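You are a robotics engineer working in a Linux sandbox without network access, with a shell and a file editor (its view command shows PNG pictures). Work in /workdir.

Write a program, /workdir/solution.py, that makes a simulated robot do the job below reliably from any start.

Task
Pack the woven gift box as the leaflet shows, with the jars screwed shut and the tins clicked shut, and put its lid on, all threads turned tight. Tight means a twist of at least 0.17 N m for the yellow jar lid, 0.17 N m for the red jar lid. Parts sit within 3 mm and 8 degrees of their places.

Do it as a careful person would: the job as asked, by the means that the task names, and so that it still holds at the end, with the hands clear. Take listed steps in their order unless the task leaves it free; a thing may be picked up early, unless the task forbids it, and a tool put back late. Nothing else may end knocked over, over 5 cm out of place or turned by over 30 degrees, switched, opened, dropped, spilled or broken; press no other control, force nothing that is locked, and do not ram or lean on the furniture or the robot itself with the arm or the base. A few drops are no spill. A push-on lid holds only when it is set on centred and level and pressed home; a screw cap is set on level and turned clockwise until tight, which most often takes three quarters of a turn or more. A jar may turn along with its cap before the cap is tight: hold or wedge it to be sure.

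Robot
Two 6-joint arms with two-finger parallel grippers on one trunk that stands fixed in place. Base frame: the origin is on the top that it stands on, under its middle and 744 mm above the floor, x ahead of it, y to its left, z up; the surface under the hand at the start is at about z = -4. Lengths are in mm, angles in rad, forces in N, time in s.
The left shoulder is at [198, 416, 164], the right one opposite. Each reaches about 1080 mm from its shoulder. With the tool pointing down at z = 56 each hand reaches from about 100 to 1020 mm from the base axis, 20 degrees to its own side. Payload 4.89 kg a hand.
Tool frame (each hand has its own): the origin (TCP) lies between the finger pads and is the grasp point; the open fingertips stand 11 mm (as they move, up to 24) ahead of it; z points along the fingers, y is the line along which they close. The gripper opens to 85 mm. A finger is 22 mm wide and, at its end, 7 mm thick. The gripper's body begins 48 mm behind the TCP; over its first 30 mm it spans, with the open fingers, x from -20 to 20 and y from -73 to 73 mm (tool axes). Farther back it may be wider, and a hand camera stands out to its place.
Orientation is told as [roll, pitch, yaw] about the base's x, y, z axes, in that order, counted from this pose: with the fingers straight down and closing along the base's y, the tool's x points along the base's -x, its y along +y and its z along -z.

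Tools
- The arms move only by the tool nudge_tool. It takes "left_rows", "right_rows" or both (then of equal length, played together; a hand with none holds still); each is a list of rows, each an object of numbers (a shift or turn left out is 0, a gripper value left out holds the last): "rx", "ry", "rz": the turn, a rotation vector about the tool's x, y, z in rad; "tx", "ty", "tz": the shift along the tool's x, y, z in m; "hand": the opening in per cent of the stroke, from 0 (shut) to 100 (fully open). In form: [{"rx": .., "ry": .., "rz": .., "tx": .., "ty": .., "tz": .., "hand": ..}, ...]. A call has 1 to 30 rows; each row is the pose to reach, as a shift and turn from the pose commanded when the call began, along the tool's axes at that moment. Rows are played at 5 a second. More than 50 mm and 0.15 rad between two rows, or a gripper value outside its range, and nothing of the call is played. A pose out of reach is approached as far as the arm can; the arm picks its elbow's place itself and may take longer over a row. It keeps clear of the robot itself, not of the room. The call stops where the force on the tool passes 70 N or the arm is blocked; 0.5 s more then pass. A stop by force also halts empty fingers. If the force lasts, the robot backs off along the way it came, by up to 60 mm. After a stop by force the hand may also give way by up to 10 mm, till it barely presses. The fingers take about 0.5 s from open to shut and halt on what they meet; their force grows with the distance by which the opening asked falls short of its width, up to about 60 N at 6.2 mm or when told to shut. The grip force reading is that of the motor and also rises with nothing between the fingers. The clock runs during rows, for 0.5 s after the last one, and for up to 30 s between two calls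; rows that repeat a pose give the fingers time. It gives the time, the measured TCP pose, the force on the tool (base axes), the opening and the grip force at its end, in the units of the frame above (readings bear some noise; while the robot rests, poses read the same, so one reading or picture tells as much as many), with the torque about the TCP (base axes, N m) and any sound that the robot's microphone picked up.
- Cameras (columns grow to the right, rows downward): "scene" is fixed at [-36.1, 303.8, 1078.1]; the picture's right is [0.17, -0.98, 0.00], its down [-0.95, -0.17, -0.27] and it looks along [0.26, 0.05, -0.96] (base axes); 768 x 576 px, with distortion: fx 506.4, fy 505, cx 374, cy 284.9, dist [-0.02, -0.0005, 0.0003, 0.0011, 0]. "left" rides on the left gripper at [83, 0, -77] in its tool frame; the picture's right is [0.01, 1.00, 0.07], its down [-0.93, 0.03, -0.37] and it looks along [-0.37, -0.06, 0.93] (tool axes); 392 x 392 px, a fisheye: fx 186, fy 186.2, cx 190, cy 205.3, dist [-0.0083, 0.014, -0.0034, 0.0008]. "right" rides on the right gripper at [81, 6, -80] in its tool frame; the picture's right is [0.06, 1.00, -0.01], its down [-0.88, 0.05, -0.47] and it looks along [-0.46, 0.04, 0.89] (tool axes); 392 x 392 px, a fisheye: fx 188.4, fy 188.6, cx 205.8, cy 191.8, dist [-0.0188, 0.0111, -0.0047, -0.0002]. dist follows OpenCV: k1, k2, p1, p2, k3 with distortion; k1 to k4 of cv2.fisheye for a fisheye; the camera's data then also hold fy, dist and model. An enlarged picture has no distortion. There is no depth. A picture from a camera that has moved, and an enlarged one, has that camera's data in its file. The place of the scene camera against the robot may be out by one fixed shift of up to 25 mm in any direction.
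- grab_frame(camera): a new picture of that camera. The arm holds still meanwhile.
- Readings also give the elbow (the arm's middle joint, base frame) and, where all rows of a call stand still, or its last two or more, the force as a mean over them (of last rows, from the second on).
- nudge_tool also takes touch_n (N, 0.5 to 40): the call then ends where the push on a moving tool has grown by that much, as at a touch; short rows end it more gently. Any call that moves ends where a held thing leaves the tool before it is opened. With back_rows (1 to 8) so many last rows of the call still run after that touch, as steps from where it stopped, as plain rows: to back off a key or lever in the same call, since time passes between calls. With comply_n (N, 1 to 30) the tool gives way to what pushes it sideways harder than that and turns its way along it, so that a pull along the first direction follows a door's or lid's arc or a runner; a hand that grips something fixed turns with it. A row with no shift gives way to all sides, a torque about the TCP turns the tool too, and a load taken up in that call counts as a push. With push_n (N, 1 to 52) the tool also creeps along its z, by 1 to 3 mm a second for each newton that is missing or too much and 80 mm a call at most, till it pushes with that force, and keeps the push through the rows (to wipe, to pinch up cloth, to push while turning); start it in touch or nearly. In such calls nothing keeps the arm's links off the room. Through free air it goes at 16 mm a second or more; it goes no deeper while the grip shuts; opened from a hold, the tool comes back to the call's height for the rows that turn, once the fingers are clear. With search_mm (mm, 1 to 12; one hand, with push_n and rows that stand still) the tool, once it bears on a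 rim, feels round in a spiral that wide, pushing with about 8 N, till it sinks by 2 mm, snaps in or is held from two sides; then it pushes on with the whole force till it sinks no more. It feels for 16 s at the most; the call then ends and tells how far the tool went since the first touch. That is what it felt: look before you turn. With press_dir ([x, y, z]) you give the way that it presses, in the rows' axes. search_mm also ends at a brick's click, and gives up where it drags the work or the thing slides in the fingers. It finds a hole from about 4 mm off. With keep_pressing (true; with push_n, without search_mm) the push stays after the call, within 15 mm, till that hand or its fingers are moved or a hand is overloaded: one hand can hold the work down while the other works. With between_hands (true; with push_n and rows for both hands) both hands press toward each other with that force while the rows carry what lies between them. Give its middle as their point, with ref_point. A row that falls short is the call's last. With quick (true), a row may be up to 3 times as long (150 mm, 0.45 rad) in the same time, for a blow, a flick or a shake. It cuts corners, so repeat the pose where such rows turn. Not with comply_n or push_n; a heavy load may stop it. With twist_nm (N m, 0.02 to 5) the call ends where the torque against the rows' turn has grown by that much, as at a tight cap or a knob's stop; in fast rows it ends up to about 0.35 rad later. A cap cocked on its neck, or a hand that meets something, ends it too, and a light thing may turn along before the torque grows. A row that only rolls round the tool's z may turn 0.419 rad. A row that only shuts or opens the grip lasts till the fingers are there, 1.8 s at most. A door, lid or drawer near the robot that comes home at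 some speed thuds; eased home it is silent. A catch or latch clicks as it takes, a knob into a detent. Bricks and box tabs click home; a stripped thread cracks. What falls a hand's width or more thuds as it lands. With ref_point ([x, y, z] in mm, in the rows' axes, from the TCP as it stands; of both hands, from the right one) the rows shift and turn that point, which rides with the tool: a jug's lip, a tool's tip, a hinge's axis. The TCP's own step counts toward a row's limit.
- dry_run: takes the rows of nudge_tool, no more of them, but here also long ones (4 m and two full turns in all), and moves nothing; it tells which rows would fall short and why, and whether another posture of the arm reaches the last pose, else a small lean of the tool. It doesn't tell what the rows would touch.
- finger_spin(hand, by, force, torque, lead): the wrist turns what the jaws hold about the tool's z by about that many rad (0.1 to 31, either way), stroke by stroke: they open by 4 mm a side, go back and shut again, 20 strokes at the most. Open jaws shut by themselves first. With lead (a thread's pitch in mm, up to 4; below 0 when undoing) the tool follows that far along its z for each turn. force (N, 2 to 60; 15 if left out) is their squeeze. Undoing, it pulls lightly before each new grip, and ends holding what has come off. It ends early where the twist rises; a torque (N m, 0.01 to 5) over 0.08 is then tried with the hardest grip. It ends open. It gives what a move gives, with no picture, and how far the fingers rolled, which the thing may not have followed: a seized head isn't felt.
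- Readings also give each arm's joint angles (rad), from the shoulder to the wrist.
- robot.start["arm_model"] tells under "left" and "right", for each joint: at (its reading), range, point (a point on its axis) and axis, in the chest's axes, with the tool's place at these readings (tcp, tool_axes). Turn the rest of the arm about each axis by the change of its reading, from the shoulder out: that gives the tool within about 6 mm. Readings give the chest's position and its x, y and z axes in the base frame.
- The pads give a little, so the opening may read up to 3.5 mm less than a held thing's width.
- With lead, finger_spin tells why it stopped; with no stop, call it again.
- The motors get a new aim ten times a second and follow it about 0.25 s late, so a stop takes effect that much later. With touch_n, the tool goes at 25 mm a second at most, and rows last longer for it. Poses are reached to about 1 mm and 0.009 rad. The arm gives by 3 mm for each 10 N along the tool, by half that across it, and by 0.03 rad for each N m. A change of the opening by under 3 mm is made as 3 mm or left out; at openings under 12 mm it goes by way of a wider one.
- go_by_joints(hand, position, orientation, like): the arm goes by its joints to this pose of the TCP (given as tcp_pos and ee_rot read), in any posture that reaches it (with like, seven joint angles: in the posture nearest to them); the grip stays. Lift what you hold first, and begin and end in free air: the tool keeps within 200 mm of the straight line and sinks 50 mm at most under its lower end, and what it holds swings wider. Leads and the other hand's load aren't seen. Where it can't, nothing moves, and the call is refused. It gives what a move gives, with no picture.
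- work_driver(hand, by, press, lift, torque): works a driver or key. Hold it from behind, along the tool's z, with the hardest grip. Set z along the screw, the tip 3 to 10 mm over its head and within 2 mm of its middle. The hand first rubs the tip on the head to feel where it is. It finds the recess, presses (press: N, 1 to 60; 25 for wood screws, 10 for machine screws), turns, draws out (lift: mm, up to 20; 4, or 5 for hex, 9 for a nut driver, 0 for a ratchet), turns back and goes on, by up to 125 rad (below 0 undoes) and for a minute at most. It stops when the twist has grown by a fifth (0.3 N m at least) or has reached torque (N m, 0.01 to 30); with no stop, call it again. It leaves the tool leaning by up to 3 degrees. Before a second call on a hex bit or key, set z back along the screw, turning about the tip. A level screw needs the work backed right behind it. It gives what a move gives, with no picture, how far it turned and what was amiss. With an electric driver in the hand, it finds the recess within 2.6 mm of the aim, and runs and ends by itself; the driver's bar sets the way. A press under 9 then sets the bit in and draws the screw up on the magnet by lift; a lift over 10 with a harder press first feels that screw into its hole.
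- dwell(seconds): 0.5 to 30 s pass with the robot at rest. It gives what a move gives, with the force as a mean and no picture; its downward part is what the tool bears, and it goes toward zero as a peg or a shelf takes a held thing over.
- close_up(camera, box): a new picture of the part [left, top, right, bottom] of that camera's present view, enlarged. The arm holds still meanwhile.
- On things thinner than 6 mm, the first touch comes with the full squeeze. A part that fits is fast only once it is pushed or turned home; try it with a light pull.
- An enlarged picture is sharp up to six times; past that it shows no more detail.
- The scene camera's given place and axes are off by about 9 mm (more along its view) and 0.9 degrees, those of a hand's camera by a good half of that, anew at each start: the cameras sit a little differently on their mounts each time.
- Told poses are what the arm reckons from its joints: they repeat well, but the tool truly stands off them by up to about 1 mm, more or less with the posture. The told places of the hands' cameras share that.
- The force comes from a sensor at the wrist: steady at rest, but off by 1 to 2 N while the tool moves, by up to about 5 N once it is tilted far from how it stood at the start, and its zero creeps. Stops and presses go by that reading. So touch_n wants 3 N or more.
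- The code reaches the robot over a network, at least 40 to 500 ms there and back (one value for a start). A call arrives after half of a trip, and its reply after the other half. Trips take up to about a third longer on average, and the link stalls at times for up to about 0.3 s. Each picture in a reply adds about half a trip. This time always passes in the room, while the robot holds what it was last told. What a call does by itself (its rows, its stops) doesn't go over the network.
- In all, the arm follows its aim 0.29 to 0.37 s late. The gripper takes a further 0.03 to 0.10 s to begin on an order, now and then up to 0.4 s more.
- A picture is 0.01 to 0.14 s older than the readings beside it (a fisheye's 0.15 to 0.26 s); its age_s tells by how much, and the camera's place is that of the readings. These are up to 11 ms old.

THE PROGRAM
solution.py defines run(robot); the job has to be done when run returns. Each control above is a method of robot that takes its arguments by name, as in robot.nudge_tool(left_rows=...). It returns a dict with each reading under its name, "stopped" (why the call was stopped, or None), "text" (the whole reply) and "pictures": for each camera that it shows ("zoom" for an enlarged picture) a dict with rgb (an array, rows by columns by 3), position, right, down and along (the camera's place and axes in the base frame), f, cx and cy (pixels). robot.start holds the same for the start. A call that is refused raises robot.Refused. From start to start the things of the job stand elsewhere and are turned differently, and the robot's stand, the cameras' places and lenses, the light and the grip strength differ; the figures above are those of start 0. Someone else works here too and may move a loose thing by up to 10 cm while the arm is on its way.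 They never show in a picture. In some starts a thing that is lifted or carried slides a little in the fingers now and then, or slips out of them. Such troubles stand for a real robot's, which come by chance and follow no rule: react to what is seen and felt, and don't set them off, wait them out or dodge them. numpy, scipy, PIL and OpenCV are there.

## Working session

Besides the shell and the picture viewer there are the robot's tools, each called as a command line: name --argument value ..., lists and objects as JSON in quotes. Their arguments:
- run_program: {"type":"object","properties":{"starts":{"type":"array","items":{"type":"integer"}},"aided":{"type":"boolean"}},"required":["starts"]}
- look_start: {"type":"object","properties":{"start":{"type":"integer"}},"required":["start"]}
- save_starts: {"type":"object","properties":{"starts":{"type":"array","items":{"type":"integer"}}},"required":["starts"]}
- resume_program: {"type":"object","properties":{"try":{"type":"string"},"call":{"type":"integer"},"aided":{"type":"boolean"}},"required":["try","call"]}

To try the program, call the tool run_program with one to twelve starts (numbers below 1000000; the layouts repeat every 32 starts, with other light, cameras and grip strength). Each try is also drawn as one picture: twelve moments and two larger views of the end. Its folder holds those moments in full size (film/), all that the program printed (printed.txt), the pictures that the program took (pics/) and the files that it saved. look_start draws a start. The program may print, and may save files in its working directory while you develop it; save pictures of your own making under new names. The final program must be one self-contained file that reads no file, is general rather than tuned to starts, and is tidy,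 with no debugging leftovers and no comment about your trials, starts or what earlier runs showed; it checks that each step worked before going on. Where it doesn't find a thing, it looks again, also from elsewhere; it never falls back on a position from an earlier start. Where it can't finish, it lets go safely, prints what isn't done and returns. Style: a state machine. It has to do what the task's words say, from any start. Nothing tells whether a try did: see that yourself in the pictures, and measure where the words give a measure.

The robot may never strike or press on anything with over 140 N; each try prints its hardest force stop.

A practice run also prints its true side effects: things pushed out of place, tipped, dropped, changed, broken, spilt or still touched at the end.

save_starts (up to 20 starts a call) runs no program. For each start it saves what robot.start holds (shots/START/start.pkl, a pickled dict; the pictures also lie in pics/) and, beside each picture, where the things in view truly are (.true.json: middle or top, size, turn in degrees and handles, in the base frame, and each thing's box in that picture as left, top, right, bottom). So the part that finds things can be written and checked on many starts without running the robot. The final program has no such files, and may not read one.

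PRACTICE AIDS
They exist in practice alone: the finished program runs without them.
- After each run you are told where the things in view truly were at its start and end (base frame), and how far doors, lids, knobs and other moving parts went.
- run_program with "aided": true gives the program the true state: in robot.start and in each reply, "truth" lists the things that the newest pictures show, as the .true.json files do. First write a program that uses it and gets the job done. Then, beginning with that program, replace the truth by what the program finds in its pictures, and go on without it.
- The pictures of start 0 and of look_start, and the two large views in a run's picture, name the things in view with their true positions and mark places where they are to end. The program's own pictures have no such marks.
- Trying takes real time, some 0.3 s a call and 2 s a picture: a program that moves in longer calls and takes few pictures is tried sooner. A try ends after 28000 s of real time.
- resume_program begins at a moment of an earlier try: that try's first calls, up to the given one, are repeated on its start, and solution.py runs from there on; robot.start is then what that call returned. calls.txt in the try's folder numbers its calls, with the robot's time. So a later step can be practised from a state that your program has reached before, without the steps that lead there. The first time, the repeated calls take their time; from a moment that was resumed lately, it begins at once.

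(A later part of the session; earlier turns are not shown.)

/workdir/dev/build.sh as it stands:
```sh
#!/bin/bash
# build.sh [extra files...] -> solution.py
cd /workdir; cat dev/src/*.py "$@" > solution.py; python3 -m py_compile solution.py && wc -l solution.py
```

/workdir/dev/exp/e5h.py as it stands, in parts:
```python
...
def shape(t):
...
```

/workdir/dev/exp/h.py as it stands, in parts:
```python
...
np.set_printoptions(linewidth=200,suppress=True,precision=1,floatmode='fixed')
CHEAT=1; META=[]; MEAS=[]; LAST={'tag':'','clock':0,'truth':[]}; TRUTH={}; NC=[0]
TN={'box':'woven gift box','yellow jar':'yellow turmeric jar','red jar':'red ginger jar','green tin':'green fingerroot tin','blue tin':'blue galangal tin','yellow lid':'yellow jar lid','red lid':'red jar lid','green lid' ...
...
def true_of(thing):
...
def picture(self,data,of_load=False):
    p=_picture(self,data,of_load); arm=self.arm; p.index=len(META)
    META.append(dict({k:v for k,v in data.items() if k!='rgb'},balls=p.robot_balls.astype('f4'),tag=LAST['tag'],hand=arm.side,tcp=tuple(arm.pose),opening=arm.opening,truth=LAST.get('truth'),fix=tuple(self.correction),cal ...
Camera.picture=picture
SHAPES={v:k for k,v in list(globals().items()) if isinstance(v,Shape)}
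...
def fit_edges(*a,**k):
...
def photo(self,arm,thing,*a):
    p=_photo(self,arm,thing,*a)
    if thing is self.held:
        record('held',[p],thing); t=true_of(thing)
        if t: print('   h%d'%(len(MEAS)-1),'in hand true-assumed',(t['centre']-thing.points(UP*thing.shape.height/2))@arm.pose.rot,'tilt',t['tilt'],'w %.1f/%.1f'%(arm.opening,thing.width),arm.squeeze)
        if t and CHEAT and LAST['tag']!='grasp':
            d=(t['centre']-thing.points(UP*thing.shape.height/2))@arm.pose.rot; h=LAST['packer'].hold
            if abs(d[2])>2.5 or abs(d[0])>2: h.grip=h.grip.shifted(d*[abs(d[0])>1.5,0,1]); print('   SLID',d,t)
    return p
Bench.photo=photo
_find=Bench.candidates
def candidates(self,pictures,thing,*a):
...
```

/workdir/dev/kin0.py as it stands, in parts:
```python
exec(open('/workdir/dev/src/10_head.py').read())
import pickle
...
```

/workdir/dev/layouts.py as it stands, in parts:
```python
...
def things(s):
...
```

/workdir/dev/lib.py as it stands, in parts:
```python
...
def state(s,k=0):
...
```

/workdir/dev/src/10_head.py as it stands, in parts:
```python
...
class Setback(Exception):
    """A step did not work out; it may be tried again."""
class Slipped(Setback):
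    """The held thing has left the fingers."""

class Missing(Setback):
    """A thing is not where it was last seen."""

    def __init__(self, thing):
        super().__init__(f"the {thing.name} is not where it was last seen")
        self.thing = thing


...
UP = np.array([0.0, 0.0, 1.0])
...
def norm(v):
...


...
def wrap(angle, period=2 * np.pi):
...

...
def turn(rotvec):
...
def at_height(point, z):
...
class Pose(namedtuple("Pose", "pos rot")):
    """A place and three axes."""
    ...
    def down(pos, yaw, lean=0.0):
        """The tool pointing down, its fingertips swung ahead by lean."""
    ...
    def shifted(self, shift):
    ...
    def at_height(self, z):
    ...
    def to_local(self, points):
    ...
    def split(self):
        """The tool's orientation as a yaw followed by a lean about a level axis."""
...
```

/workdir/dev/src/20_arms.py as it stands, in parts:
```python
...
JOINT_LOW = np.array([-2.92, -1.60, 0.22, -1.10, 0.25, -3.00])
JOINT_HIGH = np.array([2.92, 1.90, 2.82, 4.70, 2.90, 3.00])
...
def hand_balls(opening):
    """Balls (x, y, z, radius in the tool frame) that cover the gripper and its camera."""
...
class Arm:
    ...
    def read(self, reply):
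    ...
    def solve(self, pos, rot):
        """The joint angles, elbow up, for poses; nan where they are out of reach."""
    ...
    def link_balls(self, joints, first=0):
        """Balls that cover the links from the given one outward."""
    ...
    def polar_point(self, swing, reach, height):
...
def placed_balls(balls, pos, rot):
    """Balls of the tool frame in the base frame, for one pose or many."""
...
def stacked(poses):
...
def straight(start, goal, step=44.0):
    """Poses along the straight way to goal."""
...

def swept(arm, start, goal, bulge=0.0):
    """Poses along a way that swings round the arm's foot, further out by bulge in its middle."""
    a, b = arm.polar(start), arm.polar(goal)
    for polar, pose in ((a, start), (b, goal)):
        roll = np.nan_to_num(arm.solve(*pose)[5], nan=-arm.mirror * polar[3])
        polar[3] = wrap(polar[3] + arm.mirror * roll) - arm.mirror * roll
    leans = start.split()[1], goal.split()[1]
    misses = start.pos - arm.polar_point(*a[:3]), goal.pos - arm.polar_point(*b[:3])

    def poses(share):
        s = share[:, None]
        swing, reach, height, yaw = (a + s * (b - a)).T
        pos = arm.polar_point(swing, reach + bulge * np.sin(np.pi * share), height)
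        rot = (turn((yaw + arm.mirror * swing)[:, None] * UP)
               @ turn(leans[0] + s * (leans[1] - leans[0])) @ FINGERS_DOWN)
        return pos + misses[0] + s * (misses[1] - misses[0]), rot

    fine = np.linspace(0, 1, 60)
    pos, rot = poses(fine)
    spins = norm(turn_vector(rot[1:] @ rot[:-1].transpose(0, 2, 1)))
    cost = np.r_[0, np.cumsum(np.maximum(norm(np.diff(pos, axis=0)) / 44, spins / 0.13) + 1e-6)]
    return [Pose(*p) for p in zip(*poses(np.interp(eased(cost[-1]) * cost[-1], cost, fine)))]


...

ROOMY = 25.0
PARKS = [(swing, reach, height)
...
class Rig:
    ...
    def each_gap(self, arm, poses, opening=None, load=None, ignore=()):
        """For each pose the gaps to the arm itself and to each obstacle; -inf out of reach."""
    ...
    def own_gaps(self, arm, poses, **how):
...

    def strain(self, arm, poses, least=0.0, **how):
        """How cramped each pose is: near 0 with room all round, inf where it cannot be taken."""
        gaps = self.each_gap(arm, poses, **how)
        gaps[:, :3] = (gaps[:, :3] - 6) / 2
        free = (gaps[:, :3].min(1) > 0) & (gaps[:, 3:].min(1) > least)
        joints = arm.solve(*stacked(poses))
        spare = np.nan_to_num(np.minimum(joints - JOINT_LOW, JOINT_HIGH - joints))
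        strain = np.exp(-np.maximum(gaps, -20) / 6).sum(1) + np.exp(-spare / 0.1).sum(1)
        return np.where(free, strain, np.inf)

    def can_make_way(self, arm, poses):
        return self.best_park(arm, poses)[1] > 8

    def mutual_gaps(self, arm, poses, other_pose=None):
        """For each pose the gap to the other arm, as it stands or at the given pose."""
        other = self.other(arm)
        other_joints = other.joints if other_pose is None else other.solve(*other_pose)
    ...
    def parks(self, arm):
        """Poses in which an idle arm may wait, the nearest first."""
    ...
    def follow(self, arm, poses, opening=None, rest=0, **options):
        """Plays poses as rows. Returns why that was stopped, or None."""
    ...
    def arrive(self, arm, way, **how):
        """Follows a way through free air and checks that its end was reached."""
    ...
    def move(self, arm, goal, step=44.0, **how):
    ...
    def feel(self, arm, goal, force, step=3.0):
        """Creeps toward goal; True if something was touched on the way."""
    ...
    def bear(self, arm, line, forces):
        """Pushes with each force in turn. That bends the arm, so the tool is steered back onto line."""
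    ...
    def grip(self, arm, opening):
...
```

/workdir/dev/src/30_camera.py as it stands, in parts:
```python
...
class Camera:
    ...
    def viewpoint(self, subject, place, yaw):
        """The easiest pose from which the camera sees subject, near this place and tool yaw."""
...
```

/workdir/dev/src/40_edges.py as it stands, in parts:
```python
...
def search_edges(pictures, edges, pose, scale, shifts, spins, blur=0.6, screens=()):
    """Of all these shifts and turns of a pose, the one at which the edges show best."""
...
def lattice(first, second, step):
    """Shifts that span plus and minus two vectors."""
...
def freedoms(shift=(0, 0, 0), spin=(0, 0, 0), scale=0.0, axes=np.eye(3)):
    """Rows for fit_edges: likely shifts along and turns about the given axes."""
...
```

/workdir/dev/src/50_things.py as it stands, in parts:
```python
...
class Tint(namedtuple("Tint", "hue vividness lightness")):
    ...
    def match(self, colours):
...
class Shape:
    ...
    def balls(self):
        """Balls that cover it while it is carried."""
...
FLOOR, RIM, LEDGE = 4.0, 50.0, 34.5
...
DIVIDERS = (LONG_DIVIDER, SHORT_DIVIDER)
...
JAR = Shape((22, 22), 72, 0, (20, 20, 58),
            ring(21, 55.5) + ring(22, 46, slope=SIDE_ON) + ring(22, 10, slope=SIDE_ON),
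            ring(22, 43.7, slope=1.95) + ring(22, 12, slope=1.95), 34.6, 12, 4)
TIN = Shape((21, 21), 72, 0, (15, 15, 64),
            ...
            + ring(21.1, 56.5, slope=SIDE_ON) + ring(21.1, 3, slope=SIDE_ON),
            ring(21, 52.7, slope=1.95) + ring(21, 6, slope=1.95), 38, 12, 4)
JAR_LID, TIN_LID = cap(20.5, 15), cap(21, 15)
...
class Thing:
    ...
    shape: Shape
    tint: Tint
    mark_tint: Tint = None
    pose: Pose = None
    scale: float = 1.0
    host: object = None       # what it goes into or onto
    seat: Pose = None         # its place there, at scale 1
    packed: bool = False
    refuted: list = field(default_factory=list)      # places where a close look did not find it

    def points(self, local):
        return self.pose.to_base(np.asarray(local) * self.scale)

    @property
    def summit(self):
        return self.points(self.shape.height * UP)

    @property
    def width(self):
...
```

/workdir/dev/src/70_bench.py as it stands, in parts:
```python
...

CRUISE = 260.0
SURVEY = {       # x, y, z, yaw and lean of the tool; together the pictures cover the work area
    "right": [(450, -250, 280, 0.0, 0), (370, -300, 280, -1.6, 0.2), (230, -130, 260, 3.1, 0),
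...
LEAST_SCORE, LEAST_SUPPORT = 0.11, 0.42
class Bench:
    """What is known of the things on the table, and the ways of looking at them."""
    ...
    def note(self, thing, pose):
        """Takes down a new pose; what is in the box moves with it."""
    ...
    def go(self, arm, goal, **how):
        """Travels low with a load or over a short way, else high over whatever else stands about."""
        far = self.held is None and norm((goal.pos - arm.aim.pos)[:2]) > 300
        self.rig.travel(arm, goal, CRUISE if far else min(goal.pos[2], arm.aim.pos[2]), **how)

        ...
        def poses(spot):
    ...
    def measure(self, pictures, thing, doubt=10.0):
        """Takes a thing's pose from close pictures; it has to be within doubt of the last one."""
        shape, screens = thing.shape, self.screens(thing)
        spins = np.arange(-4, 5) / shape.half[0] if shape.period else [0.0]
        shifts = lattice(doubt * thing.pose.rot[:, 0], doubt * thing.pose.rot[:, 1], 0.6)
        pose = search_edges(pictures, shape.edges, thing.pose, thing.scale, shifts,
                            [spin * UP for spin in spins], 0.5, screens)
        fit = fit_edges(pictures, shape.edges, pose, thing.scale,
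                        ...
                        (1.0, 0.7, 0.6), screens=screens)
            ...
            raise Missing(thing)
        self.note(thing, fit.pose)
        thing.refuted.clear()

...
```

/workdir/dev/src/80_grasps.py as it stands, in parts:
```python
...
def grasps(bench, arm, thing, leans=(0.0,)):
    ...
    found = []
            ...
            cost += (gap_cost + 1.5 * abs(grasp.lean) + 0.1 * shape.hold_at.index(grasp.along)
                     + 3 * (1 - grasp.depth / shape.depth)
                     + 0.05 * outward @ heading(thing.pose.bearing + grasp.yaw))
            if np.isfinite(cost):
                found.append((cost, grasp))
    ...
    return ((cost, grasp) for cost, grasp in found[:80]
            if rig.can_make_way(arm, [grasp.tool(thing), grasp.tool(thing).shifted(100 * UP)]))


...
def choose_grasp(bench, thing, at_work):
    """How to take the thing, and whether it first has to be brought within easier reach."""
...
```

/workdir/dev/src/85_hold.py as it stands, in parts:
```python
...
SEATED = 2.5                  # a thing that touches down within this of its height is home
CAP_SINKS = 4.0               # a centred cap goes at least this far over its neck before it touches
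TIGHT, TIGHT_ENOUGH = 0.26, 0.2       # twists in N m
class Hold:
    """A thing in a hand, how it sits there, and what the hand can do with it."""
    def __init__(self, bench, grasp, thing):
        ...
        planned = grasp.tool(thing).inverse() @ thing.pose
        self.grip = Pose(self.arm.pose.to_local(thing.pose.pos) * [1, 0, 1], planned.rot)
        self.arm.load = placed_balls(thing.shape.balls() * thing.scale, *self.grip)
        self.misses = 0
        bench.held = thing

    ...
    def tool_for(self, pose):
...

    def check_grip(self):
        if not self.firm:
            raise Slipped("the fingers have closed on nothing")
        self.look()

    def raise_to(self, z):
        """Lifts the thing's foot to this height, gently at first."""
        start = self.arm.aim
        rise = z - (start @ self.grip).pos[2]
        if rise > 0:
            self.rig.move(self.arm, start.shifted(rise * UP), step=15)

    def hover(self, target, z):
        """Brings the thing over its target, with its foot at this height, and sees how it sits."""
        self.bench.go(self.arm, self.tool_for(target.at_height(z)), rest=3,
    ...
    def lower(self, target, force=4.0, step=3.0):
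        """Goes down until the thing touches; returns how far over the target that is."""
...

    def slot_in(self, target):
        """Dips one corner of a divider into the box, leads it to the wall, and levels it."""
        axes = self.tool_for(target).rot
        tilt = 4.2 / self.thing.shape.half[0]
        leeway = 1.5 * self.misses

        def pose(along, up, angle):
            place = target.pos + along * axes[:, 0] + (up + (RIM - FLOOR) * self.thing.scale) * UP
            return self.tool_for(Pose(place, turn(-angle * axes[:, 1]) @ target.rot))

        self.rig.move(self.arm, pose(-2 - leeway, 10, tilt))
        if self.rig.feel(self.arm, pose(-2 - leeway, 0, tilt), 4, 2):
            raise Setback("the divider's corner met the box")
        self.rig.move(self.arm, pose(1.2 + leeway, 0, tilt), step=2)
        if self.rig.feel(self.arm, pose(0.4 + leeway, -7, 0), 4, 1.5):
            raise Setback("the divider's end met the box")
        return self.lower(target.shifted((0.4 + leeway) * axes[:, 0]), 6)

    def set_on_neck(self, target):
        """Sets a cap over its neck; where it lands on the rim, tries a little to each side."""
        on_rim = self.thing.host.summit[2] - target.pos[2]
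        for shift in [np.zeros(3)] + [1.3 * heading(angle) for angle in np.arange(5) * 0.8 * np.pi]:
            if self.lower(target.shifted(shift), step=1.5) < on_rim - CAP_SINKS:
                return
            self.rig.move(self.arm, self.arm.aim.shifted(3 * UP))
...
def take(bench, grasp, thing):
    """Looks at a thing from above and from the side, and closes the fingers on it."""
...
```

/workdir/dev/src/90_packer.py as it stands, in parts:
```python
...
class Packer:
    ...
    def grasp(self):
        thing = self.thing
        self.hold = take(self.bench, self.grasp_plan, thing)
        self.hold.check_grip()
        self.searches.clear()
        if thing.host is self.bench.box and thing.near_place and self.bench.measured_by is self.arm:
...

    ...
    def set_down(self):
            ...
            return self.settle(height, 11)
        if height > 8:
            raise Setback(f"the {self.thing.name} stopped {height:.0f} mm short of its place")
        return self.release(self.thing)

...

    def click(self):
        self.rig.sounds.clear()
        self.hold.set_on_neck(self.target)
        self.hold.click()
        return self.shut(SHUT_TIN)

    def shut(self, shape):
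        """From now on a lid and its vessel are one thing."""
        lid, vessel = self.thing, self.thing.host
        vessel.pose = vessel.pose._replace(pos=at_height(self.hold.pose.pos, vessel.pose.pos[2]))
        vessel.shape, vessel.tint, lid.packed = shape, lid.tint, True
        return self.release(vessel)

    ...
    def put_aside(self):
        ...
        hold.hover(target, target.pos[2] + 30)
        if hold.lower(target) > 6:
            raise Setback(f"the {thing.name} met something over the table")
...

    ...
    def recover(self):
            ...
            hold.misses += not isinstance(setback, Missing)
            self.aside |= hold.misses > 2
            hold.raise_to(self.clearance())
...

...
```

View /workdir/v/a.png

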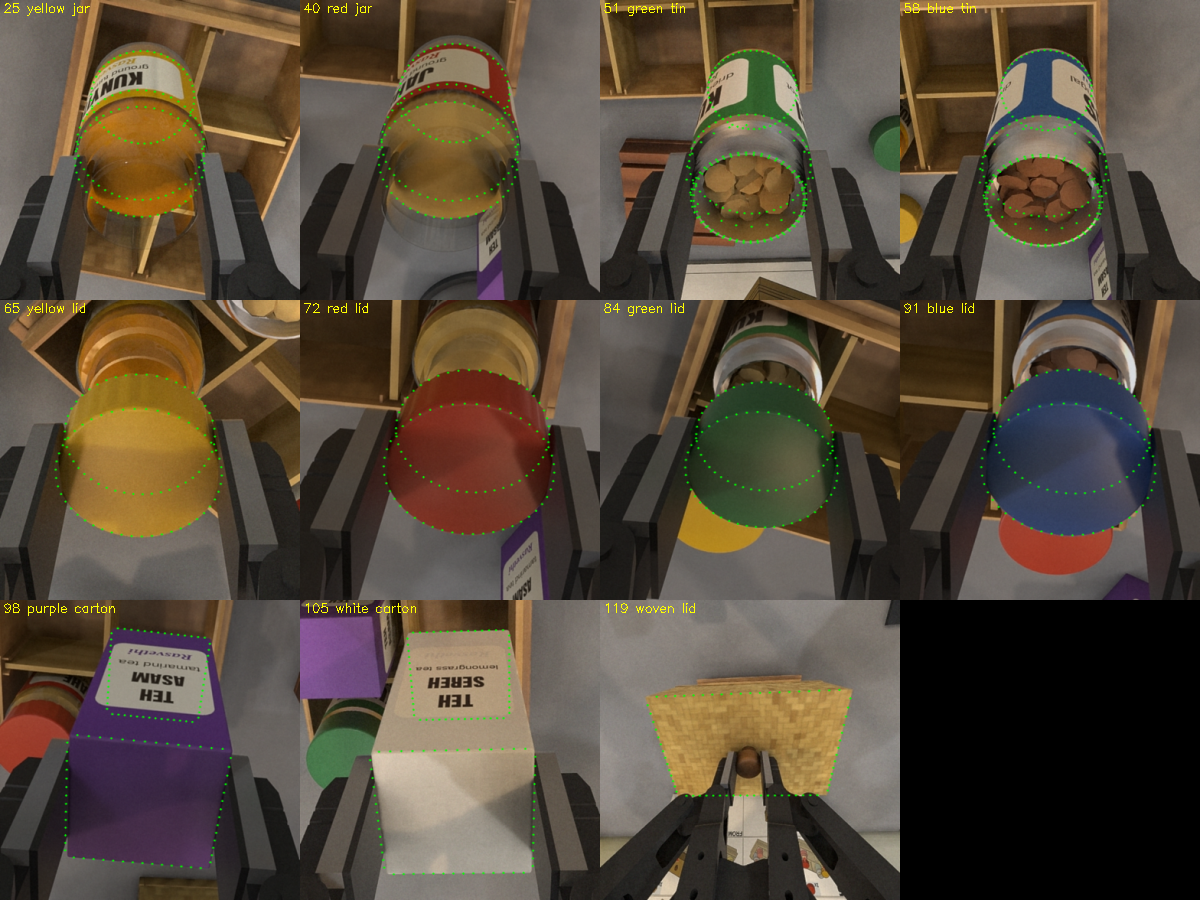

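```bash
cd /workdir && cat > dev/ed.py <<'E'
import re,sys
def sub(f,a,b):
    p='/workdir/dev/src/'+f if '/' not in f else f; s=open(p).read(); assert s.count(a)==1,(f,s.count(a),a[:60]); open(p,'w').write(s.replace(a,b))
def fn(f,name,new):
    "replace a whole def (with decorators kept)"
    p='/workdir/dev/src/'+f if '/' not in f else f; L=open(p).read().split('\n'); I=[i for i,l in enumerate(L) if re.match(r'\s*def %s\('%name,l)]; assert len(I)==1,(name,I); i=I[0]
    ind=len(L[i])-len(L[i].lstrip()); j=i+1
    while j<len(L) and (not L[j].strip() or len(L[j])-len(L[j].lstrip())>ind): j+=1
    k=j
    while not L[j-1].strip(): j-=1
    if new.strip(): L[i:j]=new.strip('\n').split('\n')
    else: L[i:k]=[]
    open(p,'w').write('\n'.join(L))
E
cat > /tmp/e.py <<'E'
exec(open('/workdir/dev/ed.py').read())
f='20_arms.py'
sub(f,'''def swept(arm, start, goal, bulge=0.0):
    """Poses along a way that swings round the arm's foot, further out by bulge in its middle."""''','''def swept(arm, start, goal, summit, bulge=0.0):
    """Poses along a way that swings round the arm's foot, at least this high and further out by bulge."""''')
sub(f,'''        pos = arm.polar_point(swing, reach + bulge * np.sin(np.pi * share), height)
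''','''        arch = np.sin(np.pi * share)
        height = height + np.maximum(summit - height, 0) * np.minimum(1, 1.5 * arch)
        pos = arm.polar_point(swing, reach + bulge * arch, height)
''')
fn(f,'strain','''
    def strain(self, arm, poses, least=0.0, **how):
        """How cramped each pose is: near 0 with room all round, inf where it cannot be taken."""
        gaps = self.each_gap(arm, poses, **how)
        gaps[:, :3] = (gaps[:, :3] - 6) / 2
        free = (gaps[:, :3].min(1) > 0) & (gaps[:, 3:].min(1) > least)
        pos, rot = stacked(poses)
        joints = arm.solve(pos, rot)
        spare = np.nan_to_num(np.minimum(joints - JOINT_LOW, JOINT_HIGH - joints))
        wrist = np.concatenate([placed_balls(hand_balls(0.0), pos, rot), arm.link_balls(joints, 5)], 1)
        to_other = (norm((wrist[..., :3] - self.other(arm).base)[..., :2]) - wrist[..., 3]).min(1)
        strain = (np.exp(-np.maximum(gaps, -20) / 6).sum(1) + np.exp(-spare / 0.1).sum(1)
                  + np.exp((150 - to_other) / 35))
        return np.where(free, strain, np.inf)
''')
fn(f,'can_make_way','''
    def can_make_way(self, arm, poses):
        """Whether the other arm can wait somewhere while this one takes these poses."""
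        return any(self.mutual_gaps(arm, poses, park).min() > CLOSEST + 4
                   for park in [None] + self.parks(self.other(arm)))
''')
fn(f,'gaps','''
    def gaps(self, arm, poses, other_pose=None, **how):
        return np.minimum(self.own_gaps(arm, poses, **how), self.mutual_gaps(arm, poses, other_pose) - CLOSEST)
''')
fn(f,'best_park','')
sub(f,'ROOMY = 25.0','CLOSEST, ROOMY = 8.0, 50.0        # gaps between the two arms')
fn(f,'plan','''
    def plan(self, arm, goal, height, other_pose=None):
        """A way to goal that swings over at this height or more; None if there is none."""
        start = arm.aim
        ends = self.gaps(arm, [start, goal], other_pose)
        if ends[1] < -25:
            return None
        best = (-np.inf, None)
        for rise, bulge in itertools.product((0, 30, 60, 110, 190), (0, 70, -70, 160)):
            first, last = (end.at_height(max(end.pos[2], min(start.pos[2], goal.pos[2]) + rise))
                           for end in (start, goal))
            way = ((straight(start, first) if first.pos[2] > start.pos[2] else [])
                   + swept(arm, first, last, height, bulge)
                   + (straight(last, goal) if last.pos[2] > goal.pos[2] else []))
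            places, gaps = stacked(way)[0][:, :2], self.gaps(arm, way, other_pose)
            wanted = np.minimum.reduce([np.full(len(way), 15.0)] + [
                max(gap, -300) - 3 + 0.05 * norm(places - end.pos[:2]) for gap, end in zip(ends, (start, goal))])
            spare = (gaps - wanted).min()
            if spare >= 0:
                return way
            if spare > best[0] and (gaps > np.minimum(wanted, 2)).all():
                best = (spare, way)
        return best[1]

    def plan_both(self, arm, goal, height, then):
        """A way for the other arm to make room, which may be empty, and then one to goal; or None."""
        other = self.other(arm)
        options = [(min(self.mutual_gaps(arm, [goal, *then], park).min(), ROOMY), park)
                   for park in [None] + self.parks(other)]
        for gap, park in sorted(options, key=lambda option: -np.round(option[0] / 5)):
            if gap < CLOSEST or park and self.mutual_gaps(arm, [arm.aim], park)[0] < CLOSEST:
                continue
            way = self.plan(arm, goal, height, park)
            aside = self.plan(other, park, CRUISE) if way and park else []
            if way and aside is not None:
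                return aside, way
        return None
''')
fn(f,'travel','''
    def travel(self, arm, goal, height, then=(), **how):
        """Goes to goal over the things on the table, with room for the poses that are then to follow."""
        if np.isnan(arm.solve(*goal)[0]):
            raise Setback(f"the {arm.side} arm does not reach {np.round(goal.pos)}")
        ways = self.plan_both(arm, goal, height, then)
        if not ways:
            self.withdraw(arm)
            ways = self.plan_both(arm, goal, min(height, goal.pos[2]), then)
        if not ways:
            raise Setback(f"the {arm.side} arm has no free way to {np.round(goal.pos)}")
        if ways[0]:
            self.arrive(self.other(arm), ways[0])
        self.arrive(arm, ways[1], **how)

    def withdraw(self, arm):
        """Takes an arm back to its own side, so that the other one is free to move."""
        way = next(filter(None, (self.plan(arm, park, arm.aim.pos[2]) for park in self.parks(arm))), None)
        if way:
            self.arrive(arm, way)
''')
sub(f,'CLOSEST, ROOMY','CRUISE = 260.0                    # a height over whatever else may stand about\nCLOSEST, ROOMY')
f='70_bench.py'
sub(f,'CRUISE = 260.0\n','')
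sub(f,'CRUISE if far else min(goal.pos[2], arm.aim.pos[2])','CRUISE if far else 0.0')
sub(f,'''        self.note(thing, fit.pose)
        thing.refuted.clear()''','''        on_table = abs(fit.pose.pos[2] - self.table) < 2.5 and thing is not self.box and not thing.near_place
        self.note(thing, fit.pose.at_height(self.table) if on_table and thing not in self.dividers else fit.pose)
        thing.refuted.clear()''')
f='50_things.py'
sub(f,'34.6, 12, 4)','34.6, 10.5, 4)')
sub(f,'38, 12, 4)','37, 10.5, 4)')
sub(f,"did not find it\n","did not find it\n    failed: list = field(default_factory=list)       # grasps that did not work out\n")
f='80_grasps.py'
sub(f,'''                     + 3 * (1 - grasp.depth / shape.depth)
''','''                     + 3 * (1 - grasp.depth / shape.depth)
                     + sum(0.3 + (abs(wrap(old.yaw - grasp.yaw)) < 0.6) for old in thing.failed if old.arm is arm)
''')
f='85_hold.py'
fn(f,'look','''
    def seen_shift(self):
        """How far along the fingers' two free ways the thing is seen to sit off its first place."""
        thing, tool = self.thing, self.arm.pose
        thing.pose = tool @ self.first_grip
        pictures = [self.bench.photo(self.arm, thing, 10)]
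        across = 0.0 if thing.shape is JAR else 1.0
        shifts = lattice(6 * across * tool.rot[:, 0], 10 * tool.rot[:, 2], 0.6) + 3 * tool.rot[:, 2]
        pose = search_edges(pictures, thing.shape.edges, thing.pose, thing.scale, shifts, [0 * UP], 0.5)
        fit = fit_edges(pictures, thing.shape.edges, pose, thing.scale, freedoms((across, 1, 2), axes=tool.rot))
        if fit.support < LEAST_SUPPORT:
            raise Askew(f"the {thing.name} does not sit right in the fingers")
        return (fit.pose.pos - thing.pose.pos) @ tool.rot * [1, 0, 1]
''')
fn(f,'check_grip','''
    def check_grip(self):
        """Sees whether the thing is still held, and whether it has slid."""
        if not self.firm:
            raise Slipped(f"the fingers have closed to {self.arm.opening:.1f} mm")
        if self.thing.shape not in DIVIDERS:
            self.shifts.append(self.seen_shift())
            slide = self.shifts[-1] - self.shifts[0]
            self.set_grip(self.first_grip.shifted(slide * (np.abs(slide) > 1.0)))

    def set_grip(self, grip):
        self.grip = grip
        self.arm.load = placed_balls(self.thing.shape.balls() * self.thing.scale, *grip)
''')
sub(f,'''        self.grip = Pose(self.arm.pose.to_local(thing.pose.pos) * [1, 0, 1], planned.rot)
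        self.arm.load = placed_balls(thing.shape.balls() * thing.scale, *self.grip)
''','''        self.first_grip = Pose(self.arm.pose.to_local(thing.pose.pos) * [1, 0, 1], planned.rot)
        self.set_grip(self.first_grip)
        self.shifts = []
''')
fn(f,'slot_in','''
    def slot_in(self, target):
        """Dips one corner of a divider into the box, leads it to the wall, and levels it.

        The other corner first touches the rim, which tells how deep the divider sits in the fingers.
        """
        rig, arm, axes = self.rig, self.arm, self.tool_for(target).rot
        tilt = DIP / (self.thing.shape.half[0] * self.thing.scale)
        leeway = 1.5 * self.misses

        def pose(along, up, angle):
            place = target.pos + along * axes[:, 0] + (up + (RIM - FLOOR) * self.thing.scale) * UP
            return self.tool_for(Pose(place, turn(-angle * axes[:, 1]) @ target.rot))

        rig.move(arm, pose(-4 - leeway, 16, tilt))
        if not rig.feel(arm, pose(-4 - leeway, -DIP - 7, tilt), 3, 1.5):
            raise Setback("the divider did not touch the box's rim")
        self.set_grip(self.grip.shifted((arm.pose.pos[2] - pose(0, -DIP, tilt).pos[2]) * UP))
        rig.move(arm, pose(-4 - leeway, 0, tilt), step=2)
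        rig.move(arm, pose(1.2 + leeway, 0, tilt), step=2)
        if rig.feel(arm, pose(0.4 + leeway, -7, 0), 4, 1.5):
            raise Setback("the divider's end met the box")
        return self.lower(target.shifted((0.4 + leeway) * axes[:, 0]), 6)
''')
sub(f,'CAP_SINKS =','DIP = 4.2                     # by which a divider\'s first corner goes ahead of its middle\nCAP_SINKS =')
fn(f,'click','''
    def click(self):
        """Presses a push-on lid harder and harder until it snaps."""
        rig, line = self.rig, self.arm.pose
        for force in (15, 26, 36, 45, 52, 52):
            rig.bear(self.arm, line, [force])
            if rig.heard("snap", "click") and force > 20:
                break
        rig.bear(self.arm, line, (force / 2, 2, 2))
        if not rig.heard("snap", "click"):
            raise Setback(f"the {self.thing.name} did not click")
''')
fn('20_arms.py','heard','''
    def heard(self, *words):
        return any(word in sound for sound in self.sounds for word in words)
''')
sub('10_head.py','class Missing(','''class Askew(Setback):
    """The held thing has to be set down and taken anew."""


class Missing(''')
f='90_packer.py'
sub(f,"        if height > 8:\n","        if height > 15:\n")
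sub(f,"        if hold.lower(target) > 6:","        if hold.lower(target) > 14:")
sub(f,"self.aside |= hold.misses > 2","self.aside |= hold.misses > 2 or isinstance(setback, Askew)")
sub(f,'''        self.hold = take(self.bench, self.grasp_plan, thing)
        self.hold.check_grip()
''','''        thing.failed.append(self.grasp_plan)
        self.hold = take(self.bench, self.grasp_plan, thing)
        self.hold.check_grip()
        thing.failed.clear()
''')
h='/workdir/dev/exp/h.py'
s=open(h).read(); i=s.index("        if t and CHEAT"); j=s.index("    return p\nBench.photo"); s=s[:i]+s[j:]
s=s.replace("_find=Bench.candidates","""_cg=Hold.check_grip
def check_grip(self):
    try: _cg(self)
    finally:
        self.thing.pose=self.pose; t=true_of(self.thing); d=self.grip.pos-self.first_grip.pos
        if self.shifts: print('   seen',self.shifts[-1],'sup %.2f'%LAST['fit'].support,'SLID %s'%d if d.any() else '')
Hold.check_grip=check_grip
_si=Hold.slot_in
def slot_in(self,t):
    try: r=_si(self,t); print('   height %.1f'%r); return r
    finally: d=(self.grip.pos-self.first_grip.pos)[2]; print('   felt dz %.1f'%d,'SLID' if abs(d)>3 else '')
Hold.slot_in=slot_in
_find=Bench.candidates""").replace("CHEAT=1; ","")
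open(h,'w').write(s)
E
python3 /tmp/e.py && cat > /tmp/t.py <<'E'
exec(open('dev/lib.py').read())
p=state(21,1); rig=p.rig; L,R=rig.arms; b=p.bench; th=p.thing
for t in b.things.values(): t.failed=[]
g=choose_grasp(b,th,R)[0]; print(g.arm.side,g[1:])
g=b.cameras[R].viewpoint(th.summit,at_height(th.summit,b.table+215),p.grasp_plan.tool(th).yaw)
t0=time.time();w=rig.plan_both(R,g,260,[]); print(g.pos,w and list(map(len,w)),time.time()-t0)
p=state(1,1); rig=p.rig; L,R=rig.arms; b=p.bench
t0=time.time();w=rig.plan_both(R,Pose.down(b.box.pose.pos+180*UP,0),0,[]); print(w and list(map(len,w)),time.time()-t0)
p=state(3,0); rig=p.rig; L,R=rig.arms; b=p.bench
t0=time.time();w=rig.plan_both(L,Pose.down(b.box.pose.pos+180*UP,0),0,[]); print(w and list(map(len,w)),time.time()-t0)
E
python3 /tmp/t.py; dev/build.sh dev/exp/h.py
```

```text
link6-vs-2 14; hand18.0-vs-2 19
link6-vs-2 8; hand18.0-vs-1 9
2148 solution.pyTraceback (most recent call last):
  File "/tmp/e.py", line 32, in <module>
    fn(f,'gaps','''
    ~~^^^^^^^^^^^^^
        def gaps(self, arm, poses, other_pose=None, **how):
        ^^^^^^^^^^^^^^^^^^^^^^^^^^^^^^^^^^^^^^^^^^^^^^^^^^^
            return np.minimum(self.own_gaps(arm, poses, **how), self.mutual_gaps(arm, poses, other_pose) - CLOSEST)
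            ^^^^^^^^^^^^^^^^^^^^^^^^^^^^^^^^^^^^^^^^^^^^^^^^^^^^^^^^^^^^^^^^^^^^^^^^^^^^^^^^^^^^^^^^^^^^^^^^^^^^^^^
    ''')
    ^^^^
  File "<string>", line 6, in fn
AssertionError: ('gaps', [52, 296])
Traceback (most recent call last):
  File "/tmp/t.py", line 12, in <module>
    g=b.cameras[R].viewpoint(th.summit,at_height(th.summit,b.table+215),p.grasp_plan.tool(th).yaw)
  File "/workdir/dev/src/30_camera.py", line 132, in viewpoint
    if costs[i] < best[0] and self.rig.can_make_way(self.arm, [poses[i]]):
                              ~~~~~~~~~~~~~~~~~~~~~^^^^^^^^^^^^^^^^^^^^^^
  File "/workdir/dev/src/20_arms.py", line 281, in can_make_way
    return any(self.mutual_gaps(arm, poses, park).min() > CLOSEST + 4
  File "/workdir/dev/src/20_arms.py", line 281, in <genexpr>
    return any(self.mutual_gaps(arm, poses, park).min() > CLOSEST + 4
                                                          ^^^^^^^
NameError: name 'CLOSEST' is not defined
```

```bash
cd /workdir && sed -i 's/assert len(I)==1,(name,I); i=I\[0\]/assert len(I)==1 or n is not None,(name,I); i=I[n or 0]/; s/def fn(f,name,new)/def fn(f,name,new,n=None)/' dev/ed.py && python3 - <<'E'
s=open('/tmp/e.py').read(); i=s.index("fn(f,'gaps'"); s="exec(open('/workdir/dev/ed.py').read())\nf='20_arms.py'\n"+s[i:]
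s=s.replace("other_pose) - CLOSEST)\n''')","other_pose) - CLOSEST)\n''',1)")
exec(s)
E
(cd dev && git init -q 2>/dev/null; git add -A src exp/h.py >/dev/null 2>&1; git commit -qm v1 2>&1 | head -1)
cat > /tmp/t.py <<'E'
exec(open('dev/lib.py').read())
p=state(21,1); rig=p.rig; L,R=rig.arms; b=p.bench; th=p.thing
for t in b.things.values(): t.failed=[]
g=choose_grasp(b,th,R)[0]; print(g.arm.side,g[1:])
g=b.cameras[R].viewpoint(th.summit,at_height(th.summit,b.table+215),p.grasp_plan.tool(th).yaw)
t0=time.time();w=rig.plan_both(R,g,260,[]); print(g.pos,w and list(map(len,w)),time.time()-t0)
p=state(1,1); rig=p.rig; L,R=rig.arms; b=p.bench
t0=time.time();w=rig.plan_both(R,Pose.down(b.box.pose.pos+180*UP,0),0,[]); print(w and list(map(len,w)),time.time()-t0)
p=state(3,0); rig=p.rig; L,R=rig.arms; b=p.bench
t0=time.time();w=rig.plan_both(L,Pose.down(b.box.pose.pos+180*UP,0),0,[]); print(w and list(map(len,w)),time.time()-t0)
E
python3 /tmp/t.py; dev/build.sh dev/exp/h.py
```

```text
bash: line 208: git: command not found
right (np.float64(0.7853981633974483), 0.0, 0, 10, 18)
[272.78 334.02 127.32] [0, 15] 0.021162033081054688
[0, 11] 0.02304553985595703
[29, 13] 0.03653216361999512
2202 solution.py
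```

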